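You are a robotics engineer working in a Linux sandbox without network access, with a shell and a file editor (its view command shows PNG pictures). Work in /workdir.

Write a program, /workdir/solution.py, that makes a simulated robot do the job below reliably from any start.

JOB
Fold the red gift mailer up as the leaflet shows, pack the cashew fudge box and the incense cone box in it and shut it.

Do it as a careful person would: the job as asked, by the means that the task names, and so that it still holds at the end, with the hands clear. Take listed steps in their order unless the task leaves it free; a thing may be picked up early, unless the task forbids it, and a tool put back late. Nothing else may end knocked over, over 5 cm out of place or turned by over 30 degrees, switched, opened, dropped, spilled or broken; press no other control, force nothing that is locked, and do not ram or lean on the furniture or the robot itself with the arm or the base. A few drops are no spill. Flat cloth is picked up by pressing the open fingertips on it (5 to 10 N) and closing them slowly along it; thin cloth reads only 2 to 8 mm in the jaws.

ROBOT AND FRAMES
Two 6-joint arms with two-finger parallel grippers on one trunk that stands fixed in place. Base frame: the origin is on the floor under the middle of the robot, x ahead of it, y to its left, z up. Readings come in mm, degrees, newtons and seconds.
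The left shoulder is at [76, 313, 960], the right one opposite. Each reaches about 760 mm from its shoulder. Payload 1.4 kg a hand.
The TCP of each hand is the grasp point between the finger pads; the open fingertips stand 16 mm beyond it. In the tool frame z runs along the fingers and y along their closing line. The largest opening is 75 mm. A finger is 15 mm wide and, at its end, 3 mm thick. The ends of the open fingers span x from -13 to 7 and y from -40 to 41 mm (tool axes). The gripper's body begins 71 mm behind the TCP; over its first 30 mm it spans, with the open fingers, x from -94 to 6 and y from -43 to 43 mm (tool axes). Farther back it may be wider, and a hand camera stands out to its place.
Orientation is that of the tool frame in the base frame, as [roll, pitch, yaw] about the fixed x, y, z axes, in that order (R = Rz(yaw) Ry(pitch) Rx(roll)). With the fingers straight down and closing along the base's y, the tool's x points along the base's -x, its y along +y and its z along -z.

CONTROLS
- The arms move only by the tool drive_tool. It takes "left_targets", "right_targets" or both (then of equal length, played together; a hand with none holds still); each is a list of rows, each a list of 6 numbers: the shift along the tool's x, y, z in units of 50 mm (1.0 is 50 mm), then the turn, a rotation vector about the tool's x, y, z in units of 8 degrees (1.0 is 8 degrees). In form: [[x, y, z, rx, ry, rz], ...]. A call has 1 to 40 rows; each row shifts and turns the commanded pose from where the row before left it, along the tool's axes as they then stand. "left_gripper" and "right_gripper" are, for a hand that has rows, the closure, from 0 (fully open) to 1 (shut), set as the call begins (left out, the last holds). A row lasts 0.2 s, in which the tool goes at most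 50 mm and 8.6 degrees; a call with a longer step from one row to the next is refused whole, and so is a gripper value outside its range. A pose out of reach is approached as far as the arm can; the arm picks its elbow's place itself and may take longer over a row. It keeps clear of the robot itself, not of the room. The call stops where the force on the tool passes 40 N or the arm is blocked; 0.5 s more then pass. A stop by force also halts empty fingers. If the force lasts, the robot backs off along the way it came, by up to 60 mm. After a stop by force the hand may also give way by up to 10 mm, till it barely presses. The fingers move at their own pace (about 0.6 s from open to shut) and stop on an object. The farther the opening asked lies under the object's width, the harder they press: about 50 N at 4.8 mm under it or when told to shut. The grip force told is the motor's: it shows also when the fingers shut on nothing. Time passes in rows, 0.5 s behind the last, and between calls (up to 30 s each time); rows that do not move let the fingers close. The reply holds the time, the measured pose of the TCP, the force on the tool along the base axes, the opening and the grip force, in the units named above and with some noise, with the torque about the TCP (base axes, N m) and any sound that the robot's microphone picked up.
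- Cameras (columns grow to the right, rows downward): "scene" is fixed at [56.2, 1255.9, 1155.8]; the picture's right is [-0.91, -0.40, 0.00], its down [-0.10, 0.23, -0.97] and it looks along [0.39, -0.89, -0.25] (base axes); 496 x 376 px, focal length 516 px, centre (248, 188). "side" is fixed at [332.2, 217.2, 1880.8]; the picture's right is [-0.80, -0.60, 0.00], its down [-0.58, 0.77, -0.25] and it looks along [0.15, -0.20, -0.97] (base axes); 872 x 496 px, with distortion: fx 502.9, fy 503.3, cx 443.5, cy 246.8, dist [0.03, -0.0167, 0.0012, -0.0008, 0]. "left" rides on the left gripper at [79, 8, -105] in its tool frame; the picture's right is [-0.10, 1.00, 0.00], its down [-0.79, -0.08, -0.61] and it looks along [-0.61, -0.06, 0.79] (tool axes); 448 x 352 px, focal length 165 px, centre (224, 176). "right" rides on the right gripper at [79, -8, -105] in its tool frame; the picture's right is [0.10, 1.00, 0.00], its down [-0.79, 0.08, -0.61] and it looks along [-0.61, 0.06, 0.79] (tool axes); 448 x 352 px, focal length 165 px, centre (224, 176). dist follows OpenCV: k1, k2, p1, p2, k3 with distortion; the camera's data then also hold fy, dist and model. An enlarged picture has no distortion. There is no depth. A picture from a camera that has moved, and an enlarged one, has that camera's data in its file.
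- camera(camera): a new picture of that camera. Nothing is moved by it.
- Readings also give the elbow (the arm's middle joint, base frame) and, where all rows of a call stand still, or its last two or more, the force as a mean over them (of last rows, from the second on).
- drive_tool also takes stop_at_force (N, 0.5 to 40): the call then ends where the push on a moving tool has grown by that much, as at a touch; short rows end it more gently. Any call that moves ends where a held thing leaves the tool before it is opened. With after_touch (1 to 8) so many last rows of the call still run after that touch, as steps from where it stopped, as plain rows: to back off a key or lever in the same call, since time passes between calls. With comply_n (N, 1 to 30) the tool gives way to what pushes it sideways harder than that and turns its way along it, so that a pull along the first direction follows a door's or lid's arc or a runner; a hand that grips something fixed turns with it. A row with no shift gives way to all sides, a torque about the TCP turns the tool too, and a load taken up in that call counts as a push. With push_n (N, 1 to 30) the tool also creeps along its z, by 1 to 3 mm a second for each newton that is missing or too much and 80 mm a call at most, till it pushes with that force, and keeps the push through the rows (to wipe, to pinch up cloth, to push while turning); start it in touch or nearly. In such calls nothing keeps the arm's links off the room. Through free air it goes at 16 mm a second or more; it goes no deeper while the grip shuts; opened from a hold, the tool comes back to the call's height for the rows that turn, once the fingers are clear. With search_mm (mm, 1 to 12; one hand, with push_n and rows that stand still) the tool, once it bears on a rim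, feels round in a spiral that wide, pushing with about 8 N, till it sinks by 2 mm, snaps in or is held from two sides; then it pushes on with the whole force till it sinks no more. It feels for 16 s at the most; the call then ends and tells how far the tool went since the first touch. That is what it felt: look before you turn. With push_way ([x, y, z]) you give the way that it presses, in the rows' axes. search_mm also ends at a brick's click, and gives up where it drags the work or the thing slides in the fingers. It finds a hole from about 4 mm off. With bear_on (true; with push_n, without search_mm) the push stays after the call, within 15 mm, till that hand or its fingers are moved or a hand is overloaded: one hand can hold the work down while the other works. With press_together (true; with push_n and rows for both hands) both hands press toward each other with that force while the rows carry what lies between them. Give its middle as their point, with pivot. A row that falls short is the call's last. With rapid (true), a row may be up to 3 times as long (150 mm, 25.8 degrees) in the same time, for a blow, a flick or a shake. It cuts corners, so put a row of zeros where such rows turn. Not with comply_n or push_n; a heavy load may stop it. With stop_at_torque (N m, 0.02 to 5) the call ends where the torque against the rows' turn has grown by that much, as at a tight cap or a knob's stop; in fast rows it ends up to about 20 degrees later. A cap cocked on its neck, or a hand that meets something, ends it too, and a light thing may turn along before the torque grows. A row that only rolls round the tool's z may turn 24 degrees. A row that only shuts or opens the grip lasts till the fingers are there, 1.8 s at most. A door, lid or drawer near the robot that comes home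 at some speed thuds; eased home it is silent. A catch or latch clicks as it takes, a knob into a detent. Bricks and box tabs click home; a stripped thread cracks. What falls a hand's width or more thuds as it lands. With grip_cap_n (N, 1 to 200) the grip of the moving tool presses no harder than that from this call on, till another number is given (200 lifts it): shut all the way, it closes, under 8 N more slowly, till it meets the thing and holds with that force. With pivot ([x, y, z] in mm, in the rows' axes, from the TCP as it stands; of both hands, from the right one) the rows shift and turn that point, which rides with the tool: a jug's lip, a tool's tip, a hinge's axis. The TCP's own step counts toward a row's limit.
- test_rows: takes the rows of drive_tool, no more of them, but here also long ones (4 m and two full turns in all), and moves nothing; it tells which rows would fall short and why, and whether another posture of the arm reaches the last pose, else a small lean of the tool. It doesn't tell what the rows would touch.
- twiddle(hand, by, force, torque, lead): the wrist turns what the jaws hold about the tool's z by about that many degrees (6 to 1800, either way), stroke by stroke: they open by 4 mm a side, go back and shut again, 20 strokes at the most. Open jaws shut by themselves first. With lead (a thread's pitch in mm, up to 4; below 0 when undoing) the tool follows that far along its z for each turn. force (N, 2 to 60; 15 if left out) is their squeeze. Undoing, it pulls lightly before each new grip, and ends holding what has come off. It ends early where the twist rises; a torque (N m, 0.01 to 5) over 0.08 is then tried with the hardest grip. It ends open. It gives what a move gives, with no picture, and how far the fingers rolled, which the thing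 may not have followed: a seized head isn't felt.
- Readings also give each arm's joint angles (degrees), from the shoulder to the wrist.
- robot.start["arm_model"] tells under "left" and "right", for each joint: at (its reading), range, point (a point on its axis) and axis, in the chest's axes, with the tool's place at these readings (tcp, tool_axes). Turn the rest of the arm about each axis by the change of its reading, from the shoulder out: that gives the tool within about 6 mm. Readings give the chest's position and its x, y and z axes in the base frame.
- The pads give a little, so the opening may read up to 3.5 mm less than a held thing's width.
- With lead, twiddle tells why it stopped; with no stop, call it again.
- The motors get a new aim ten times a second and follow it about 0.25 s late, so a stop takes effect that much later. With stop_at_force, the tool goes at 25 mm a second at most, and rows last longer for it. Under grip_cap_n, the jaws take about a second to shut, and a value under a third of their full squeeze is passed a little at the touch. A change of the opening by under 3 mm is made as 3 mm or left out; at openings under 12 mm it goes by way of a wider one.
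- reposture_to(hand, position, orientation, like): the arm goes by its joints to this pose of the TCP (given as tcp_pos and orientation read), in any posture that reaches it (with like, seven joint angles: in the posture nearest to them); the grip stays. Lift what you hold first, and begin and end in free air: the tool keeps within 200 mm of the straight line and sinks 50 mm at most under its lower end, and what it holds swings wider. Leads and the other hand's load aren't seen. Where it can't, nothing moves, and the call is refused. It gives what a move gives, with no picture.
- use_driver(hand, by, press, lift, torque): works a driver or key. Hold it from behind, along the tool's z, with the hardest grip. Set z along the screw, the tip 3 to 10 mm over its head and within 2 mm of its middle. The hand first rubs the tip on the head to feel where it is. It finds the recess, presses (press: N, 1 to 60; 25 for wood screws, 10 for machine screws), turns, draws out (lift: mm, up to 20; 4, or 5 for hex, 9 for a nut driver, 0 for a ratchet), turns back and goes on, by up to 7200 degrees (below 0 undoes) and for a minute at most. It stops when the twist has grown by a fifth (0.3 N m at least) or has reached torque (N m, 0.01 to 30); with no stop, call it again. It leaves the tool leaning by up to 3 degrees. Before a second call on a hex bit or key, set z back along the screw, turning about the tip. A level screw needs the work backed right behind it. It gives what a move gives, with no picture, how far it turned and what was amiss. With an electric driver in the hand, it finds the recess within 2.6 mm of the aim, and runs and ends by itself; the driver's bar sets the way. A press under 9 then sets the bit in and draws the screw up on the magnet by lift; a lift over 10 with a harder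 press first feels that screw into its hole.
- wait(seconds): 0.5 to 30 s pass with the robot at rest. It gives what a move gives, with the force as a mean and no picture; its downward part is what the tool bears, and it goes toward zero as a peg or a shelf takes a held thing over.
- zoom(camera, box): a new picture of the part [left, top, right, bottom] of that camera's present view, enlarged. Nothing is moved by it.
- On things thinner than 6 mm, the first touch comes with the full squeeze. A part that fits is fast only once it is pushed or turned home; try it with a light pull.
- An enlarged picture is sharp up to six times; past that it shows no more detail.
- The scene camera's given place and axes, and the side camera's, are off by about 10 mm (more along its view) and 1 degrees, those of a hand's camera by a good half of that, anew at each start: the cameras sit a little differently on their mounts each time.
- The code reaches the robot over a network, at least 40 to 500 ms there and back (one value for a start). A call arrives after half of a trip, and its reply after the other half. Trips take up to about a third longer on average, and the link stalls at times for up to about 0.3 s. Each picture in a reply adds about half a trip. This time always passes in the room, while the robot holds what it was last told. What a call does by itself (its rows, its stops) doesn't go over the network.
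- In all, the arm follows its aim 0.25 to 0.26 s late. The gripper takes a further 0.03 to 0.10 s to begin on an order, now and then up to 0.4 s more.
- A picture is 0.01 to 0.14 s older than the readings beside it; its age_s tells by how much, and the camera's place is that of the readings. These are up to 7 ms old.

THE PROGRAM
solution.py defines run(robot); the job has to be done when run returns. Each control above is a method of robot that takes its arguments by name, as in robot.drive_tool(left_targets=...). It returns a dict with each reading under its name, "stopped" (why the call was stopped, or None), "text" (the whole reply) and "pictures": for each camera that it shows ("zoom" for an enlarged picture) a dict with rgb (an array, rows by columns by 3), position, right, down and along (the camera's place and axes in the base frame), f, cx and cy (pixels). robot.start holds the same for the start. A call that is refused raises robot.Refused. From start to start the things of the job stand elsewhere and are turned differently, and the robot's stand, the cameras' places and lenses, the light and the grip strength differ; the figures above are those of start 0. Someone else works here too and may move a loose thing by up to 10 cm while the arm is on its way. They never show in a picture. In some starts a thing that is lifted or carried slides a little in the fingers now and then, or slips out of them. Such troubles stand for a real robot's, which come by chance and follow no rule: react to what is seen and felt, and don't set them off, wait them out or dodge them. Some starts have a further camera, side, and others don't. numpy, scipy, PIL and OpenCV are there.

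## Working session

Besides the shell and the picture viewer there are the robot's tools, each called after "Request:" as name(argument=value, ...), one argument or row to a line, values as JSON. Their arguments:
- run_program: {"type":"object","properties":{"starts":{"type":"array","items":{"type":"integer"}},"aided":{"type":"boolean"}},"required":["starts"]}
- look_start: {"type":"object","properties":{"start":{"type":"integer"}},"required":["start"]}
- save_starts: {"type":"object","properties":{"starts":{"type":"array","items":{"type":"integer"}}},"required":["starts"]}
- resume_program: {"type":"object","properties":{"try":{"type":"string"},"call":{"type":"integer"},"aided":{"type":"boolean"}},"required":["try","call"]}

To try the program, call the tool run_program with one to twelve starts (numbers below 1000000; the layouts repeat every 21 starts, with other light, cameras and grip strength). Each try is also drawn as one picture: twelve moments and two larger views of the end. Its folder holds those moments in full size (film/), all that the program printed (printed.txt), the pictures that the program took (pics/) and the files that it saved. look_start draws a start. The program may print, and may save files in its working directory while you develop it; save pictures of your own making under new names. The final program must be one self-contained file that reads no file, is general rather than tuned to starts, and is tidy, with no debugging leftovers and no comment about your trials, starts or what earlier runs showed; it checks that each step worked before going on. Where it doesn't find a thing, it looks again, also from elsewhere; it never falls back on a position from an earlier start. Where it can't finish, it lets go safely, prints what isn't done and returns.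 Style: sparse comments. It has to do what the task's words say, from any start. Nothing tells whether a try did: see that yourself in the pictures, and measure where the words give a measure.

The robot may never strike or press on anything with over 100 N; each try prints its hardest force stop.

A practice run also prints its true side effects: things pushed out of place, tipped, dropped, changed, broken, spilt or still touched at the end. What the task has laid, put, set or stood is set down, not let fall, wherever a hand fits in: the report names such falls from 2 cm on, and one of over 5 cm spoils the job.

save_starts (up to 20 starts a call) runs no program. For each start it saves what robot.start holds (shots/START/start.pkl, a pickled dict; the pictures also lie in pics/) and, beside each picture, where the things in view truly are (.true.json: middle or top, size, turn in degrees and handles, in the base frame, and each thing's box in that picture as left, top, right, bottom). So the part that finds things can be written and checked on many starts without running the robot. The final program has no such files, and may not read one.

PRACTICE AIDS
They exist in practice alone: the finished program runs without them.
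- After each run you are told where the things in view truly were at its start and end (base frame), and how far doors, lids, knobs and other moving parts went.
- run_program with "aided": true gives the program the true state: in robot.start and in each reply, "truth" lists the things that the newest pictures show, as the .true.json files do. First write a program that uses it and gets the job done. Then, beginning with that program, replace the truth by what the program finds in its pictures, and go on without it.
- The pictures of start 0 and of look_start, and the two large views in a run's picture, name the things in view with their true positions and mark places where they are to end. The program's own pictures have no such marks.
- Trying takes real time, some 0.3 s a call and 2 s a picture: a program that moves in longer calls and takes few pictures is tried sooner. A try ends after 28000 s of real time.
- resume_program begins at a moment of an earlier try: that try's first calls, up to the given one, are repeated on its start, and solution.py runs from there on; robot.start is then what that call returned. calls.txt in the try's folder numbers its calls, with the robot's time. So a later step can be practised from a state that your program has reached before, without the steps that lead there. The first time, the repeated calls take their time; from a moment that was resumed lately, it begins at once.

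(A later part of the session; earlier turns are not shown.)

```bash
cd /workdir && cat dev/y1.py
```

```text
def drag(M1):
    M0=J.mailer.place; G=pose(lean(0,0,180),(-137,0,3))
    L.opening=75; L.point=TIP; go(left=shift(0,0,70)@M0@G)
    b.move(L,shift(0,0,8)@M0@G,(M0@G,-20*EZ))
    W=np.array([blend(M0,M1,f)@G for f in np.linspace(0,1,9)]); D=unit(np.gradient(W[:,:3,3],axis=0))
    b.move(L,*[(T,7.5*d-20*EZ) for T,d in zip(W,D)],step=4)
    T=L.tool()@shift(TIP); b.move(L,(T,-14*EZ),T,shift(0,0,70)@T)
    J.mailer.place=flat_pose(*(T@inv(G))[:2,3],yaw_of(T@inv(G)),M0[2,3]); log(mline(J.mailer)); J.look([L])
def hold(a,p,H,f=(0,0,-20)):
    P=J.at; a.opening=0; a.point=TIP
    b.move(a,P((*p,12),H),P((*p,4),H,(0,0,-5)),P((*p,4),H,f))
def release(a,up=90):
    T=a.tool()@shift(a.point); b.move(a,(T,a.force*(0,0,.7)),T,shift(0,0,up)@T)
class Crank:
    def __init__(s,arm,hinge,bearing,edge):
        s.arm=arm; s.C=J.at((*hinge,1.5),about(2,bearing-90)); s.edge=edge-bearing+90; s.s=-cosd(s.edge); s.S=[]
    def Q(s,t,c=0,y=0): return about(2,y*s.s)@lean(90,t,s.edge)@about(1,c)
    def arc(s,a,rr,Q,along=0,across=0,down=0):
        e=vec(0,-cosd(a),sind(a)); n=vec(0,sind(a),cosd(a)); return s.C@pose(s.Q(*Q),rr*e-down*EZ),s.C[:3,:3]@(across*n-along*e)
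    def rep(s):
        p=carry(inv(s.C),s.arm.at()); F=s.C[:3,:3].T@s.arm.push(); e=unit(p*(0,1,1))
        out=(atand(p[2],-p[1]),norm(p[1:]),-F@e,F@(0,e[2],-e[1])); s.S.append('%.1f/%.1f(%.0f,%.1f)'%out); return out
    def flush(s): log(r.n,*s.S); s.S=[]
    def ready(s,length,px=5):
        s.arm.opening=75; s.arm.point=vec(px,-37.5*s.s,16); return s.arc(0,length+8,(5,),down=-60)[0]
    def scoop(s,length,h,N,f=.7,Qs=((3,-25,8),(15,-25,0),(30,-24,-6),(46,-20,-10)),px=-5,q=(4.5,0,6)):
        A=s.arm
        b.move(A,s.ready(length,px),s.arc(0,length+7,q,down=-6)); b.move(A,s.arc(0,length+7,q,0,-2,1.5),s.arc(0,length+1,q,3,-2,1.5),s.arc(0,length-1,q,N,-2,1.5),step=3)
        a,r0,al,ac=s.rep()
        b.move(A,s.arc(0,r0,q,N,0),s.arc(0,r0,q,N,f,-h),step=3); s.rep()
        for q in Qs:
            b.move(A,s.arc(0,r0,q,N,f,-h),turn=3); a,rr,al,ac=s.rep()
        tipzoom(A,60); s.flush(); return rr*cosd(a)<r0-6
def now(k): return r.truth.get(k,{'now':0})['now']
def on(panel,p,Rm):
    return J.mailer.poses()[panel]@pose(Rm,p)
def grab(a,T,opening=45,back=55):
    a.opening=opening; a.point=TIP; J.travel(a,T@shift(0,0,-back)); b.move(a,T,step=8); b.grip(a,0,4); log(r.n,'grab',a.width)
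def letgo(a,opening=40,back=55):
    b.grip(a,opening); b.move(a,a.tool(a.goal)@shift(a.point)@shift(0,0,-back))
def tow(a,M1):
    M0=J.mailer.place; G=inv(M0)@a.tool(a.goal)@shift(a.point)
    b.move(a,*[blend(M0,M1,f)@G for f in np.linspace(0,1,7)[1:]],step=10,turn=5); J.mailer.place=M1
def park(a):
    J.go(a,PARK)
def crease(name,v=0,u=0):
    parent,h,ax,_=PANELS[name]; return J.mailer.poses()[parent]@pose(np.c_[ax,np.cross(EZ,ax),EZ],h+(u,v,0))
def arcp(C,a,rr,Q,f=0):
    return pose(J.mailer.place[:3,:3]@Q,carry(C,rr*vec(0,cosd(a),sind(a)))),C[:3,:3]@vec(0,-sind(a),cosd(a))*f
def arcr(C,A):
    p=carry(inv(C),A.at()); F=C[:3,:3].T@A.push(); e=unit(p*(0,1,1)); log(r.n,'arc %.1f/%.1f x%.0f (%.1f,%.1f)'%(atand(p[2],p[1])%360,norm(p[1:]),p[0],-F@e,F@(0,-e[2],e[1])))
def back():
    P=J.at; U=-40; k=Crank(L,(U,61.5),-90,180); H=lean(90,52,180); R.opening=0; R.point=TIP
    J.travel(L,k.ready(239.3,-5)); J.travel(R,P((U,-22,70),H)); see(); k=Crank(L,(U,61.5),-90,180); hold(R,(U,-22),H,(0,3,-22))
    k.scoop(239.3,12,5,.6)
    b.move(L,*[k.arc(*w) for w in ((8,236,(50,-20,-8),2,1.5),(20,230,(52,-25,-3),1.5,2),(35,222,(50,-25),1,2),(50,220,(45,-25),0,1),(68,220,(45,-25),0,1))],step=8,turn=3); k.rep(); k.flush(); tipzoom(L,150)
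    b.move(L,*[k.arc(a,220,(48,-25)) for a in (55,40,22)],k.arc(22,262,(48,-25))); L.point=TIP; b.grip(L,0); ck('Bup')
    q=(50,-33)
    b.move(L,k.arc(21,262,q),*[k.arc(a,215,q,0,(a-20)/60) for a in np.linspace(21,92,8)],k.arc(90,140,q,1,2),k.arc(88,62,q,2,4)); show('B90',B=90); k.rep(); tipzoom(L,150)
    for i in range(2):
        b.move(L,*[k.arc(a,60,(50-(a-90)/3,-20),0,4.5) for a in np.linspace(100,133,4)],step=6); show('B135',B=135); k.rep(); k.flush(); snap(0,0,80,200)
        b.move(L,*[k.arc(a,60,(50-(a-90)/3,-20),0,(a-70)/20) for a in (115,100,82)],step=8)
    b.move(L,L.tool(L.goal)@shift(0,0,-70)); release(R,70); see()
def front1():
    P=J.at; U=-70; c=Crank(R,(U,-61.5),90,180); H=lean(-90,30,180); L.opening=0; L.point=TIP
    J.travel(L,P((U+10,80,70),H)); J.travel(R,c.ready(63,-5)); J.look(); c=Crank(R,(U,-61.5),90,180); hold(L,(U+10,80),H,(0,-3,-20))
    c.scoop(63,13,5,.7)
    b.move(R,c.arc(0,57,(54,-20,-8),2,.7,-14),c.arc(0,48,(56,-15,-5),1.5,.7,-12),c.arc(0,47,(54,-12,-4),0,0,-6),step=4,turn=3); c.rep(); tipzoom(R,100); sh(R)
    release(L,35); b.move(L,P((U+10,5,40),H)); hold(L,(U+10,5),H,(0,-3,-22)); c.rep()
    b.move(R,c.arc(15,49,(50,-12,-4),1,5),c.arc(28,52,(50,-8,-3),1,6),step=4,turn=3); c.rep(); c.flush(); tipzoom(R,100)
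    b.move(R,c.arc(10,55,(48,)),c.arc(10,75,(48,)),c.arc(40,110,(40,)),step=6); release(L); J.mailer.folds['F']=20
def front2():
    P=J.at; U=-70; c=Crank(R,(U,-61.5),90,180); H=lean(-90,8,180)@about(1,-10); L.opening=R.opening=0; L.point=R.point=TIP
    J.travel(R,c.arc(40,110,(45,))[0]); J.travel(L,P((U+10,25,70),H)); see(); c=Crank(R,(U,-61.5),90,180); hold(L,(U+10,25),H,(0,-2,-20))
    b.move(R,c.arc(12,78,(46,)),c.arc(7,72,(46,)),c.arc(9,58,(46,)))
    way=lambda A,f:[c.arc(a,47,(np.interp(a,(25,90,150),(48,42,42)),),0,np.interp(a,(20,70,120,140),f)) for a in A]
    for i in range(2):
        b.move(R,*way(np.linspace(30+20*i,138,8),(0,0,4,6) if i else (0,3.5,5,6)),step=8); show('F',F=138); c.rep(); c.flush(); tipzoom(R,100)
        b.move(R,*way(np.linspace(120,50,5),(0,0,2,4)),step=12)
    b.move(R,c.arc(50,110,(30,))); release(L,80); see()
def turn(x,y,yaw):
    park(R); grab(L,on('F',(-35,-61.5-42,0),facing((0,1,0),(-1,0,0)))); tow(L,flat_pose(x,y,yaw,J.mailer.place[2,3])); letgo(L); see()
def ear(A,name,top=158,reps=2):
    s=SIDES[name[-1]]; w=WALLS[name[-2]]; C=crease(name,w*(61.5+22)); A.opening=0; A.point=TIP
    Q=lambda a:lean(90+90*s,42,-90)@about(1,np.interp(a,(0,120),(-35,0) if w<0 else (0,-35)))
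    an=np.r_[-55,np.linspace(-25,top,8)]
    W,lack=J.space(A).stroke([shift(0,0,20)@arcp(C,-35,68,Q(a))[0] if a<-50 else arcp(C,a,47,Q(a))[0] for a in an],[J.mailer.bent(**{name:max(a+14,0)}).dots() for a in an],35); log(name,'lack',lack); dbg(name,lack,W)
    F=[arcp(C,a,47,Q(a),1.5*(a>0))[1] for a in an]
    J.travel(A,W[0]); show(name); k=1
    for i in range(reps):
        b.move(A,*list(zip(W,F))[k:],step=10); arcr(C,A); tipzoom(A,120); k=5
        if not i: show('top',**{name:top+7})
        b.move(A,*W[-2:3:-1],step=16)
    b.move(A,W[4]@shift(0,0,-60)); J.mailer.folds[name]=85

def see(arms=None):
    views=[take_view(b,a) for a in arms or (L,R)]
    for k in CREASES: J.mailer.folds[k]=now(k)
    J.mailer,q=fit_mailer(views,J.mailer,{k:2 for k in CREASES if abs(now(k))>3}); log(r.line())
def need(**k):
    for n,v in k.items():
        if now(n)<v: raise Failed(n)
def best(A,T,free=30,m=None,postures=None):
    W,lack=J.space(A,postures=postures).stroke([T],[(m or J.mailer).dots()],free); dbg('best',lack,W); return J.mailer.place[:3,:3].T@W[0][:3,:3]
def jaw(A,o,*way,**k):
    A.opening=o; A.point=vec(A.point[0],np.sign(A.point[1])*o/2,16); b.move(A,*way,**k)
def W(s,v,z,Q,f=(0,0,0)): return J.at((-103.2+s,v,z),Q,f)
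def tz(tag=''):
    r.zoom(camera='left',box=[94,130,354,334]); p=carry(inv(J.mailer.place),L.at()); log(r.n,tag,(p+(103.2,0,0)).round(),(J.mailer.place[:3,:3].T@L.push()).round(),L.width,r.line(('F','B','outerL','topL','innerL','earFL','earBL')))
def pushB():
    P=J.at; pts=[(175,52)]+[(110,a) for a in (52,65,78,90)]; R.opening=0
    T=[P((u,61.5+135*cosd(a)+5,135*sind(a)),lean(170,60,-10)) for u,a in pts]
    T,lack=J.space(R).stroke(T,[J.mailer.bent(B=max(a,60)).dots() for u,a in pts],45); dbg('B',lack,T)
    J.travel(R,T[0]); b.move(R,*T[1:-1],(T[-1],J.mailer.place[:3,:3]@(0,-1,0))); return lambda:b.move(R,*T[-2::-1])
def pushF():
    P=J.at; Q=lean(140,45,-130); T=[P((60,v,z),Q) for v,z in ((-110,90),(-100,42),(-69,45))]; R.opening=0
    T,lack=J.space(R).stroke(T,[J.mailer.bent(F=a).dots() for a in (65,65,90)],35); dbg('F',lack,T)
    J.travel(R,T[0]); b.move(R,T[1],(T[2],J.mailer.place[:3,:3]@(0,2.5,0)),step=8); return lambda:b.move(R,T[1],T[0])
def press(N,tag):
    z=carry(inv(J.mailer.place),L.at())[2]; z=np.clip(z-4,24,62); o=11+np.sqrt(47**2-(68-z)**2)
    jaw(L,o,W(o-3,-12,z,lean(90,26,-90),(0,0,-N)),step=4,rest=3); tz(tag)
def lower(c):
    b.move(c.arm,*[c.arc(*w) for w in ((70,112,(30,-25)),(50,112,(45,-25)),(36,114,(52,-25)),(36,150,(50,-25)))],step=10)
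def outer(A,s):
    c=Crank(A,(s*103.2,0),90+90*s,-90); J.travel(A,c.ready(131.6,-5)); c.scoop(131.6,12,5,.6)
    b.move(A,*[c.arc(*w) for w in ((9,127,(50,-20,-8),2,1.5),(20,118,(52,-25,-3),1.5,2),(35,114,(50,-25),1,2),(50,112,(45,-25),0,1.5),(70,112,(32,-25),0,1.5),(88,112,(25,-25),0,1.5))],step=8,turn=3); c.rep(); c.flush(); tipzoom(A,130)
    lower(c); J.mailer.folds['outer'+'LR'[s>0]]=47
def move(x,y,yaw,u=-25):
    grab(L,on('F',(u,-61.5-42,0),facing((0,1,0),(-1,0,0)))); tow(L,flat_pose(x,y,yaw,J.mailer.place[2,3])); letgo(L); tipzoom(L,170); log(r.line(),'|',mline(J.mailer))
def holdL(u=-35):
    L.opening=0; L.point=TIP; H=best(L,J.at((u,-10,4),lean(50,25,-90))); J.travel(L,J.at((u,-10,70),H)); hold(L,(u,-10),H)
def QA(roll,pitch,yaw=0): return about(0,roll)@about(1,-pitch)@lean(0,0,yaw)
def liftB(A,s,ang=87,N=9,a=70):
    B0=J.mailer.folds['B']; A.opening=60; A.point=TIP
    def T(B,u=55):
        T=J.mailer.bent(B=B).poses()['tuck']@pose(facing((-s*sind(a),-cosd(a),0),(s,-1,0)),(s*u,266,0)); T[:3,:3]=about(2,-s*max(75-B,0))@T[:3,:3]; return T
    J.travel(A,T(B0,125)); b.move(A,T(B0),step=8); J.mailer.folds['B']=ang
    b.move(A,*[T(x) for x in np.linspace(B0,ang,5)[1:]]); b.grip(A,0,4); log('grab',A.width); b.move(A,(T(ang),-N*EZ))
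def servo(A,way,most,tries=3,tol=2):
    way=J.mailer.place[:3,:3]@unit(way)
    for i in range(tries):
        T=A.tool(A.goal)@shift(A.point); e=(T[:3,3]-A.at())@way; log('servo',round(e,1),A.force@way)
        if e<tol or A.force@way>most: return
        b.move(A,(T,A.force+way*min(.2*e,2.5)))
def roll1():
    L.opening=75; L.point=vec(0,-39,16); v=-29
    J.travel(L,W(-150,v,115,QA(14,25))[0]); show('pre')
    b.move(L,W(-135,v,62,QA(14,33)),W(-97,v,56,QA(14,35)),W(-74,v,80,QA(8,35),(.3,0,.3)),W(-42,v,100,QA(8,30),(.6,0,0)),W(-11,v,106,QA(8,25),(1,0,-.5)),step=9); show('90',outerL=90); tz('o90')
    b.move(L,W(9,v,104,QA(10,22),(2.2,0,-2.5)),W(22,v,97,QA(14,20),(2.8,0,-4.5)),W(30,v,87,QA(18,18),(1.5,0,-4.5)),step=5); tz('p60'); servo(L,(.5,0,-1),9); tz('p60'); ck('p60')
def roll2():
    v=-29; p=carry(inv(J.mailer.place),L.at()); s,z=p[0]+103.2,p[2]; f=J.mailer.place[:3,:3].T@L.force; ro=min(atand(z-53,36),45); o=np.hypot(z-53,36)-1.5; log(s,z,ro,o)
    b.move(L,W(s,v,z,QA(ro,18),f),turn=4); tz('rolled')
    jaw(L,(75+o)/2,W(s,v,z,QA(ro,18),f+(0,1,0)),rest=1); jaw(L,o,W(s,v,z,QA(ro,18),f+(0,2,0)),rest=2); tz('F'); show('F',outerL=90,F=88,topL=45,innerL=20); snap(-60,0,50,120); ck('Fup')
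    b.move(L,W(38,v,68,QA(ro-10,10),(0,2,-4.5)),W(38,v,55,QA(ro-10,5),(-.5,2,-5)),step=4); tz('p110'); ck('p110')
def roll3():
    v=-27; f=(-.5,0,-5)
    jaw(L,60,W(38,v,55,QA(25,3),f),rest=1); jaw(L,75,W(38,v,55,QA(20,0),f),rest=1); tz('open')
    b.move(L,*[W(38,v,56,QA(20-y/15,0,y),f) for y in (-30,-60,-90)],turn=5); tz('yawed'); show('yawed',outerL=90,F=88,topL=90,innerL=20); ck('yawed')
def squeeze():
    v=-24; Q=QA(26,0,-90)
    for ph in (125,145,162):
        s=8+35*sind(ph); jaw(L,s+3,W(s,v,68+35*cosd(ph),Q,(0,0,-4.5*sind(ph))),rest=1,step=5); tz(ph)
    jaw(L,0,W(3.5,v,32,Q,(0,0,-2)),rest=4); tz('shut'); show('shut',outerL=90,F=88,topL=90,innerL=90); snap(-60,0,50,120); ck('shut')
def fix():
    snap(0,0,80,220)
    if 'red gift mailer' in r.fresh:
        J.mailer.place=shift(2.5,1.3,.3)@r.mailer()
        for k in CREASES:
            if k in r.fresh: J.mailer.folds[k]=now(k)
    log(mline(J.mailer))
def flatten(c,rr,Q,top=161,t=20):
    A=c.arm; N=10; a=138
    for i in range(7):
        T=c.arc(min(a+6,top),rr,Q)[0]; F=c.C[:3,:3]@(0,sind(t),-cosd(t)); N=min(N+np.clip((top-a)*.5,2,6),32); b.move(A,(T,N*F),rest=1); a,r1,_,_=c.rep()
        if not rr-20<r1<rr+15: c.flush(); raise Failed('slip')
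        if a>top-1 or N>=32: break
    c.flush(); tipzoom(A,100); b.move(A,(c.arc(145,rr,Q)[0],7*F))
def back2():
    P=J.at; U=-40; k=Crank(L,(U,61.5),-90,180); H=lean(90,52,180); R.opening=0; R.point=TIP
    J.travel(L,k.ready(239.3,-5)); J.travel(R,P((U,-22,70),H)); see(); k=Crank(L,(U,61.5),-90,180); hold(R,(U,-22),H,(0,3,-22))
    k.scoop(239.3,12,5,.6)
    b.move(L,*[k.arc(*w) for w in ((8,236,(50,-20,-8),2,1.5),(20,230,(52,-25,-3),1.5,2),(35,222,(50,-25),1,2),(50,220,(45,-25),0,1),(68,220,(45,-25),0,1))],step=8,turn=3); k.rep(); k.flush()
    b.move(L,*[k.arc(a,220,(48,-25)) for a in (55,40,22)],k.arc(22,262,(48,-25))); L.point=TIP; b.grip(L,0); ck('Bup')
    q=(50,-33)
    b.move(L,k.arc(21,262,q),*[k.arc(a,215,q,0,(a-20)/60) for a in np.linspace(21,92,8)],k.arc(90,140,q,1,2),k.arc(88,58,q,2,4)); k.rep()
    b.move(L,*[k.arc(a,55,(50-(a-90)/2,-20+(a-90)/4),(a-90)/20,4.5) for a in np.linspace(100,122,3)],step=6); show('B135',B=125); k.rep(); k.flush(); tipzoom(L,100); ck('B131')
    T=R.tool()@shift(TIP); b.move(R,(T,-14*EZ),T,P((U,-60,35),H),P((U,-140,60),lean(90,58,180)),P((U+60,-215,70),lean(90,40,180))); show('out',B=135); k.rep(); J.mailer.folds['B']=150; park(R)
    b.move(L,k.arc(135,55,(28,-9),2.5,6),step=6); k.rep(); flatten(k,55,(20,-5)); show('B161',B=161,earBL=-75,earBR=-75)
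    b.move(L,*[k.arc(a,55,(50-(a-80)/2,-15),(a-85)/25,(a-85)/16) for a in (130,115,100,85)],k.arc(65,65,(50,-20)),step=6)
    b.move(L,L.tool(L.goal)@shift(0,0,-50)); J.mailer.folds|=dict(B=85,earBL=-39,earBR=-39); fix()
def front3():
    P=J.at; U=-25; c=Crank(R,(U,-61.5),90,180); L.opening=R.opening=0; L.point=R.point=TIP; H=lean(25,12,180)
    J.travel(R,c.arc(40,110,(45,))[0]); J.travel(L,P((-62,12,75),H)); hold(L,(-62,12),H,(0,-2,-20)); show('hold',F=100); show('hold',F=112)
    b.move(R,c.arc(12,78,(48,)),c.arc(7,72,(48,)),c.arc(9,58,(48,)))
    b.move(R,c.arc(10,50,(51,-4))); crank(c,np.linspace(28,136,7),48,lambda a:(52,-4),4.5); b.move(R,(c.arc(141,50,(50,-4))[0],c.C[:3,:3]@(0,4,-11))); c.rep(); c.flush(); show('F',F=141); tipzoom(R,100); ck('F140'); need(F=130)
    T=L.tool()@shift(TIP); b.move(L,(T,-14*EZ),T,P((-75,5,80),H),P((-140,0,130),lean(19,5,180))); c.rep()
    flatten(c,52,(34,-4)); show('F161',F=161,earFL=-75,earFR=-75)
    b.move(R,*[c.arc(a,50,(40,-4),(a-85)/25,(a-85)/14) for a in (130,115,100,85)],c.arc(60,55,(40,)),step=6)
    b.move(R,c.arc(60,110,(30,))); J.mailer.folds|=dict(F=85,earFL=-39,earFR=-39); fix()
def crank(c,A,rr,Q,f,most=11):
    for a in A:
        for i in range(3):
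            b.move(c.arm,c.arc(a,rr,Q(a),0,f),step=7); am,rm,_,_=c.rep(); f=np.clip(f+.15*np.radians(a-am)*rr,0,most); c.S.append('f%.1f'%f)
            if a-am<15: break
    c.flush()
def tl(x,y,e): return rot((y,-x,0))@about(2,e)@facing(-EZ,EX)
EARS={'earFL':[(-62,5,18,0),(30,10,15,0),(80,17,5,0),(150,25,-15,5)],
 'earBL':[(-62,24,0,-100),(-20,27,0,-90),(20,29,4,-75),(80,15,12,-10),(115,3,18,0),(150,-10,32,0)],
 'earFR':[(-62,-25,15,0),(30,-40,15,0),(80,-45,5,-15),(150,-50,-10,-15)],
 'earBR':[(-62,-50,-10,-90),(-20,-45,-15,-75),(20,-48,-10,-55),(80,-40,10,-5),(115,-32,14,5),(150,-30,24,0)]}
def ear2(A,name,top=150,reps=1):
    s=SIDES[name[-1]]; w=WALLS[name[-2]]; C=crease(name,w*(61.5+15)); A.opening=0; A.point=TIP; a0=J.mailer.folds[name]; K=vec(EARS[name])
    W=lambda a,rr=46,f=1:arcp(C,a,rr,tl(*[np.interp(a,K[:,0],k) for k in K.T[1:]]),f*np.interp(a,(a0-10,20,160),(0,1.5,2)))
    J.travel(A,shift(0,0,25)@W(a0-27,52)[0]); show(name); b.move(A,*[W(a) for a in np.linspace(a0-25,0,4)],step=10); show('0',**{name:10}); tipzoom(A,120); lo=20
    for i in range(reps):
        b.move(A,*[W(a) for a in np.linspace(lo,100,5)],step=10); arcr(C,A); tipzoom(A,120); lo=60
        b.move(A,*[(W(a)[0],W(a)[1]-EZ) for a in np.linspace(115,top,3)],step=8); arcr(C,A); tipzoom(A,120)
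        if not i: show('top',**{name:top+9})
        b.move(A,*[W(a,46,.3) for a in np.linspace(top-15,45,5)],step=14)
    b.move(A,shift(0,0,70)@W(45,55)[0]); J.mailer.folds[name]=80; tipzoom(A,150)
def holdR():
    R.opening=0; R.point=TIP; H=tl(-38,20,-135); J.travel(R,J.at((70,0,80),H)); hold(R,(70,0),H,(-3,1,-15)); show('holdR')
```

```bash
cd /workdir && cat src/a_core.py src/b_arm.py src/c_shape.py
```

```text
import cv2
import numpy as np
from scipy.ndimage import distance_transform_edt
from scipy.optimize import least_squares
from scipy.spatial import cKDTree
from scipy.spatial.transform import Rotation

HANDS = ("left", "right")
EX, EY, EZ = np.eye(3)


class Failed(Exception):
    pass


# ---------------------------------------------------------------- geometry

def vec(*a):
    return np.array(a if len(a) > 1 else a[0], float)


def norm(v):
    return np.linalg.norm(v, axis=-1)


def unit(v):
    v = vec(v)
    return v / np.maximum(norm(v), 1e-9)[..., None]


def sind(a):
    return np.sin(np.radians(a))


def cosd(a):
    return np.cos(np.radians(a))


def atand(y, x):
    return np.degrees(np.arctan2(y, x))


def wrap(a):
    return (a + 180) % 360 - 180


def rot(v):
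    return Rotation.from_rotvec(np.radians(v)).as_matrix()


def rotvec(R):
    return np.degrees(Rotation.from_matrix(R).as_rotvec())


def about(axis, a):
    """Turn by a (degrees, may be an array) about coordinate axis 0, 1 or 2."""
    a = np.asarray(a, float)
    i, j = (axis + 1) % 3, (axis + 2) % 3
    R = np.zeros(a.shape + (3, 3))
    R[..., axis, axis] = 1
    R[..., i, i] = R[..., j, j] = cosd(a)
    R[..., j, i] = sind(a)
    R[..., i, j] = -R[..., j, i]
    return R


def pose(R=np.eye(3), p=(0, 0, 0)):
    p = vec(p)
    T = np.zeros(np.broadcast_shapes(R.shape[:-2], p.shape[:-1]) + (4, 4))
    T[..., :3, :3], T[..., :3, 3], T[..., 3, 3] = R, p, 1
    return T


def shift(*p):
    return pose(p=vec(*p))


def nudge(x):
    return pose(rot(x[3:6]), x[:3])


def flat_pose(x, y, yaw, z=0.0):
    return pose(about(2, yaw), (x, y, z))


def yaw_of(T):
    return atand(T[1, 0], T[0, 0])


def inv(T):
    R = np.swapaxes(T[..., :3, :3], -1, -2)
    return pose(R, -(R @ T[..., :3, 3:])[..., 0])


def carry(T, P):
    return vec(P) @ T[:3, :3].T + T[:3, 3]


def blend(S, T, f):
    R = S[:3, :3] @ rot(f * rotvec(S[:3, :3].T @ T[:3, :3]))
    return pose(R, S[:3, 3] + f * (T[:3, 3] - S[:3, 3]))


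def facing(z, x):
    """Tool axes with the fingers along z and their straight edge toward x."""
    z = unit(z)
    x = unit(vec(x) - z * (z @ vec(x)))
    return np.c_[x, np.cross(z, x), z]


# -------------------------------------------------------------------- arms

JOINTS = [0, 1, 3, 4, 5, 6]
LOWEST = vec(-140, -60, 24, -85, 6, -114)
HIGHEST = vec(165, 112, 168, 85, 174, 114)
STIFFNESS = vec(1.4, 1.4, 1.4, 0.175, 0.175, 0.175)  # N m per degree
FLANGE = vec([[0, 0, 1], [0, 1, 0], [-1, 0, 0]])
WRIST = vec(-44, 0, -166.3)
TIP = vec(0, 0, 16)

# Error model of an arm: base pose, joint zeros, play, sag and camera mount.
ERROR_MEAN = np.r_[np.zeros(12), 0, .1, .05, .15, .12, .2, 0, .02, .02, .35, .35, 0, np.zeros(6)]
ERROR_SPREAD = np.r_[8, 8, 8, 1, 1.2, 1, .7, 1.2, 1.2, 2.5, 2.5, 2.5,
                     .15, .01, .01, .1, .1, .2, .001, .03, .03, .2, .2, .001, 7, 7, 9, .6, .6, .6]


class Arm:
    def __init__(self, name, model, chest):
        self.name = name
        self.side = 1 if name == "left" else -1
        self.root = vec(*model["point"][0][:2], model["point"][1][2]) + chest
        self.error = ERROR_MEAN.copy()
        self.trim = np.zeros(3)
        self.mount = np.eye(4)
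        self.q = self.goal = self.sent = None
        self.way = np.zeros(6)
        self.bias = np.zeros(6)
        self.force = np.zeros(3)
        self.point = TIP
        self.opening = self.width = 75.0

    def chain(self, q):
        """Tool pose, joint points and joint axes of the ideal arm."""
        q = np.moveaxis(vec(q), -1, 0)
        R1 = about(2, -self.side * q[0])
        R2, R3, R4 = (R1 @ about(1, a) for a in (q[1], q[1] + q[2] - 90, q[1] + q[2] + q[3] - 90))
        R5 = R4 @ about(2, self.side * (q[4] - 90))
        R = R5 @ about(0, -self.side * q[5]) @ FLANGE
        shoulder = self.root + 20 * R1[..., 0]
        elbow = shoulder + 264 * R2[..., 2]
        cuff = elbow + R3 @ vec(245, 0, 60)
        wrist = cuff + 74 * R4[..., 0]
        points = np.stack([self.root + 0 * elbow, shoulder, elbow, cuff, wrist, wrist], -2)
        axes = np.stack([-self.side * R1[..., 2], R1[..., 1], R1[..., 1], R1[..., 1],
                         self.side * R4[..., 2], -self.side * R5[..., 0]], -2)
        return pose(R, wrist - R @ WRIST), points, axes

    def solve(self, T):
        """Joint angles of the ideal arm; the elbow reads under its limit where T is too far."""
        R = T[..., :3, :3]
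        w = T[..., :3, 3] + R @ WRIST - self.root
        turn = atand(w[..., 1], w[..., 0])
        L = about(2, -turn) @ R @ FLANGE.T
        pitch = atand(-L[..., 2, 0], L[..., 0, 0])
        swing = np.degrees(np.arcsin(np.clip(L[..., 1, 0], -1, 1)))
        roll = atand(-L[..., 1, 2], L[..., 1, 1])
        r = np.hypot(w[..., 0], w[..., 1]) - 20 - 74 * cosd(pitch)
        z = w[..., 2] + 74 * sind(pitch)
        fore = np.hypot(245, 60)
        c = (r * r + z * z - 264 ** 2 - fore ** 2) / (2 * 264 * fore)
        bend = np.degrees(np.arccos(np.clip(c, -1, 1)))
        q2 = atand(r, z) - atand(fore * sind(bend), 264 + fore * cosd(bend))
        q3 = bend + atand(60, 245)
        return np.stack([-self.side * turn, q2, q3 - 100 * np.maximum(c - 1, 0), pitch + 90 - q2 - q3,
                         90 + self.side * swing, -self.side * roll], -1)

    def weight(self, q):
        """Torque of gravity on each joint."""
        T, P, X = self.chain(q)
        P = np.moveaxis(P, -2, 0)
        hand = T[..., :3, 3] + T[..., :3, :3] @ vec(-42, 0, -92)
        links = [(0, P[0]), (1.24, (P[1] + P[2]) / 2), (.85, (P[2] + P[3]) / 2),
                 (.46, (P[3] + 3 * P[4]) / 4), (.35, P[4]), (.55, hand)]
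        arms = np.stack([sum(m * (c - P[i]) for m, c in links[i:]) for i in range(6)], -2)
        return 9.81e-3 * (X[..., 1] * arms[..., 0] - X[..., 0] * arms[..., 1])

    def slack(self, q, way, error):
        load = self.weight(q)
        play = np.tanh(load / 0.02)
        play[..., 0] = way
        return error[6:12] + error[12:18] * play + error[18:24] * load

    def footing(self, error):
        return shift(self.root) @ nudge(error[:6]) @ shift(-self.root)

    def model(self, q, way, error):
        return self.footing(error) @ self.chain(q + self.slack(q, way, error))[0]

    def tool(self, q=None):
        """Where the tool truly is at the motor angles q."""
        return shift(self.trim) @ self.model(self.q if q is None else q, 0, self.error)

    def angles(self, T):
        q = self.solve(inv(shift(self.trim) @ self.footing(self.error)) @ T)
        return q - self.slack(q - self.error[6:12], 0, self.error)

    def eye(self, q=None):
        return self.tool(q) @ self.mount @ nudge(self.error[24:])

    def at(self, point=None):
        return carry(self.tool(), self.point if point is None else point)

    def lever(self, q, point):
        """Motion of a tool point (m) per radian of each joint."""
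        T, P, X = self.chain(q)
        return np.cross(X, carry(T, point) - P) / 1000

    def friction(self, q):
        return vec(.37, .45 + .115 * abs(self.weight(q)[1]), 1, .9, .8, .7)

    def command(self, q, force):
        """Motor aims that hold q against friction while the tool pushes with force."""
        aim = q + self.way * self.friction(q) - vec(0, .25, 0, .1, 0, 0) + self.bias
        aim += self.lever(q, self.point) @ force / STIFFNESS
        return np.clip(aim, LOWEST - 2.5, HIGHEST + 2.5)

    def push(self):
        """Force that the tool exerts, from how far the three big joints trail their aims."""
        lag = (self.sent - self.q - self.way * self.friction(self.q) + vec(0, .25, 0, .1, 0, 0)) * STIFFNESS
        trust = 1 / (STIFFNESS * self.friction(self.q))
        return np.linalg.lstsq(self.lever(self.q, self.point) * trust[:, None], lag * trust, rcond=None)[0]


def room_in_joints(q):
    return np.minimum(q - LOWEST, HIGHEST - q).min(-1)


class Body:
    """Moves both arms along true poses, making up for their friction and softness."""

    def __init__(self, robot):
        self.robot = robot
        start = robot.start
        self.arms = {h: Arm(h, start["arm_model"][h], np.round(start["chest position"])) for h in HANDS}
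        self.left, self.right = self.arms.values()
        self.heard = ""
        self.read(start)
        for h, arm in self.arms.items():
            arm.goal = arm.sent = arm.q
            picture = start["pictures"][h]
            arm.mount = inv(arm.chain(arm.q)[0]) @ pose(facing(picture["along"], picture["right"]), picture["position"])

    def other(self, arm):
        return self.right if arm is self.left else self.left

    def read(self, reply):
        for h, arm in self.arms.items():
            R = Rotation.from_euler("xyz", reply[h + "_orientation"], degrees=True).as_matrix()
            arm.q = arm.solve(pose(R, reply[h + "_tcp_pos"]))
            arm.width = reply[h + "_gripper_width"]
        self.reply = reply

    def reposture(self, arm, q):
        T = arm.chain(q)[0]
        angles = Rotation.from_matrix(T[:3, :3]).as_euler("xyz", degrees=True)
        self.read(self.robot.reposture_to(hand=arm.name, position=T[:3, 3].tolist(), orientation=angles.tolist(),
                                          like=np.insert(q, 2, 0).tolist()))
        arm.way = np.clip((q - arm.q) / arm.friction(q), -1, 1)
        arm.sent, arm.goal = q, arm.q

    def drive(self, plans, rest=0, **options):
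        """plans: for each arm a list of (motor angles, force), one for each row."""
        count = max(1, max(len(p) for p in plans.values()) + rest)
        aims = {}
        for arm, plan in plans.items():
            aims[arm] = [arm.sent]
            for i in range(count):
                q, arm.force = plan[min(i, len(plan) - 1)] if plan else (arm.goal, arm.force)
                arm.way = np.clip(arm.way + (q - arm.goal) / 0.12, -1, 1)
                arm.bias *= np.exp(-np.abs(q - arm.goal) / 3)
                arm.goal = q
                aims[arm].append(arm.command(q, arm.force))
        rows = {arm: [] for arm in plans}
        for i in range(count):
            for parts in range(1, 40):
                steps = {}
                for arm in plans:
                    T = arm.chain(np.linspace(aims[arm][i], aims[arm][i + 1], parts + 1))[0]
                    D = inv(T[:-1]) @ T[1:]
                    steps[arm] = np.c_[D[:, :3, 3] / 50, rotvec(D[:, :3, :3]) / 8]
                if all(norm(s.reshape(-1, 3)).max() < 0.99 for s in steps.values()):
                    break
            for arm in plans:
                rows[arm] += steps[arm].tolist()
        for arm in plans:
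            arm.sent = aims[arm][-1]
        for i in range(0, len(rows[arm]), 40):
            call = dict(options)
            for arm in plans:
                call[arm.name + "_targets"] = rows[arm][i:i + 40]
                call[arm.name + "_gripper"] = float(np.clip(1 - arm.opening / 75, 0, 1))
            self.read(self.robot.drive_tool(**call))
            self.heard += self.reply["text"]
            if self.reply["stopped"] or "out of reach" in self.reply["text"]:
                for arm in plans:
                    arm.goal = arm.sent = arm.q
                    arm.way, arm.force = np.zeros(6), np.zeros(3)
                raise Failed("an arm was stopped: " + str(self.reply["stopped"] or "out of reach"))

    def track(self, arm, way, step=12.0, turn=6.0):
        """Rows through poses of the arm's working point; each is T or (T, force)."""
        S, F = arm.tool(arm.goal) @ shift(arm.point), arm.force
        poses, forces = [], []
        for item in way:
            T, G = item if isinstance(item, tuple) else (item, np.zeros(3))
            n = int(np.ceil(max(norm(T[:3, 3] - S[:3, 3]) / step, norm(rotvec(S[:3, :3].T @ T[:3, :3])) / turn,
                                norm(G - F) / 2.5, 0.5)))
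            for f in np.arange(1, n + 1) / n:
                poses.append(blend(S, T, f) @ shift(-arm.point))
                forces.append(F + f * (G - F))
            S, F = T, G
        q = arm.angles(np.array(poses))
        if room_in_joints(q).min() < -3:
            raise Failed(f"a move is beyond the {arm.name} arm's reach")
        return list(zip(q, forces))

    def move(self, arm, *way, step=12.0, turn=6.0, rest=0):
        self.drive({arm: self.track(arm, way, step, turn)}, rest)

    def swing(self, goals, rest=0):
        """Move by the joints through the given lists of angles."""
        plans = {}
        for arm, stops in goals.items():
            plans[arm], q = [], arm.goal
            for stop in stops:
                n = int(np.abs(stop - q).max() / 5) + 1
                plans[arm] += [(a, np.zeros(3)) for a in np.linspace(q, stop, n + 1)[1:]]
                q = stop
        self.drive(plans, rest)

    def settle(self, arm, within=1.2, tries=4):
        for _ in range(tries):
            if norm(arm.at() - carry(arm.tool(arm.goal), arm.point)) < within:
                return
            miss = arm.goal - arm.q
            off = np.abs(miss) * norm(arm.lever(arm.q, arm.point)) * 17.5 > within / 2
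            back = off & (miss * arm.way < 0.9 * np.abs(miss))
            arm.bias = np.where(back, 0, arm.bias + 0.8 * np.clip(miss, -1, 1) * off)
            arm.way = np.where(off, np.sign(miss), arm.way)
            self.drive({arm: []})

    def grip(self, arm, opening, rest=3, **options):
        arm.opening = opening
        self.drive({arm: []}, rest, **options)



# ------------------------------------------------------------------ shapes

CARD = 3.0
SIDES = {"L": -1, "R": 1}
WALLS = {"F": -1, "B": 1}


def cut_blank():
    """Panels as (parent, hinge point, hinge axis, outline); x runs along the box and y toward the lid."""
    def mirrored(half):
        return half + [(-x, y) for x, y in half[::-1]]

    ear = [(100.5, 65.3), (154, 65.3), (157.8, 69), (157.8, 106.3), (133, 120.3), (100.5, 122.3)]
    wing = [(92.8, 127.6), (100.2, 128.3), (109.5, 131.9), (118.5, 138.7), (128.5, 149.3), (138.6, 164.1),
            (146.3, 177.8), (146.3, 218.3), (92.8, 237.3)]
    cuts = {
        "base": (None, (0, 0), (1, 0), mirrored([(103.2, -61.5), (103.2, 61.5)])),
        "F": ("base", (0, -61.5), (-1, 0),
              mirrored([(3, -114.5), (8, -118), (10.5, -124.5), (100.5, -124.5), (100.5, -61.5)])),
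        "B": ("base", (0, 61.5), (1, 0), mirrored([(100.5, 61.5), (100.5, 124.6)])),
        "lid": ("B", (0, 124.6), (1, 0), mirrored([(92.8, 124.6), (92.8, 244.1)])),
        "tuck": ("lid", (0, 244.1), (1, 0),
                 mirrored([(87.8, 244.1), (87.8, 279), (86.2, 287.4), (81.4, 294.4), (74.4, 299.2), (66, 300.8)]))}
    for n, s in SIDES.items():
        for name, parent, hinge, outline in (
                ("earF", "F", 99.9, vec(ear) * (1, -1)), ("earB", "B", 99.9, ear), ("wing", "lid", 92, wing),
                ("outer", "base", 103.2, [(103.2, -62), (166.3, -63), (166.3, 63), (103.2, 62)]),
                ("top", "outer" + n, 166.3, [(166.3, -59), (173.2, -58.7), (173.2, 58.7), (166.3, 59)]),
                ("inner", "top" + n, 173.2, [(173.2, -58.7), (234.8, -56), (234.8, 56), (173.2, 58.7)])):
            cuts[name + n] = (parent, (s * hinge, 0), (0, -s), vec(outline) * (s, 1))
    panels = {}
    for name, (parent, hinge, axis, outline) in cuts.items():
        outline = vec(outline)
        outline = outline[::int(np.sign(cv2.contourArea(np.float32(outline), True)))]
        panels[name] = (parent, vec(*hinge, 0), vec(*axis, 0), np.c_[outline, np.zeros(len(outline))])
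    return panels


PANELS = cut_blank()
CREASES = list(PANELS)[1:]


def panel_poses(folds, place=np.eye(4)):
    poses = {None: place @ shift(0, 0, CARD / 2)}
    for name, (parent, hinge, axis, _) in PANELS.items():
        R = about(int(axis[1] != 0), axis.sum() * folds.get(name, 0))
        poses[name] = poses[parent] @ pose(R, hinge - R @ hinge)
    return poses


def block(xs, ys, zs):
    return vec([(x, y, z) for x in xs for y in ys for z in zs])


def rod(a, b, radius):
    R = facing(b - a, (.3, .5, .8))
    ring = radius * about(2, np.arange(0, 360, 45))[:, :, 0] @ R.T
    return np.r_[a + ring, b + ring]


def hand_parts(opening):
    """Corners of the convex parts of a hand, in the tool's frame."""
    cuts = [(16, -7, 3), (-6, -25, 5.5), (-27, -50, 13), (-46, -96, 22), (-65, -96, 23)]
    parts = [np.concatenate([block((x, 7), (s * opening / 2, s * (opening / 2 + y)), [z]) for z, x, y in pair])
             for s in (-1, 1) for pair in zip(cuts, cuts[1:])]
    return parts + [block((-95, 7), (-43, 43), (-60, -82)), block((-93, -70), (-15, 15), (-82, -104)),
                    block((-15, 70), (-12, 12), (-124, -110)), block((68, 102), (-20, 20), (-133, -96))]


def arm_parts(arm, q, opening):
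    T = arm.tool(q)
    ideal, P, X = arm.chain(q)
    wrist = carry(T, WRIST)
    swivel = T[:3, :3] @ ideal[:3, :3].T @ X[4] * arm.side
    return [carry(T, part) for part in hand_parts(opening)] + [
        rod(carry(T, (-44, 0, -82)), carry(T, (-44, 0, -195)), 31), rod(wrist + 30 * swivel, wrist + 98 * swivel, 35),
        rod(wrist + 45 * swivel, P[3], 28), rod(P[3] - 36 * X[3], P[3] + 36 * X[3], 35),
        rod(P[3], P[2] + 60 * np.cross(unit(P[3] - P[2]), X[2]), 32), rod(P[2], P[1], 42)]
```

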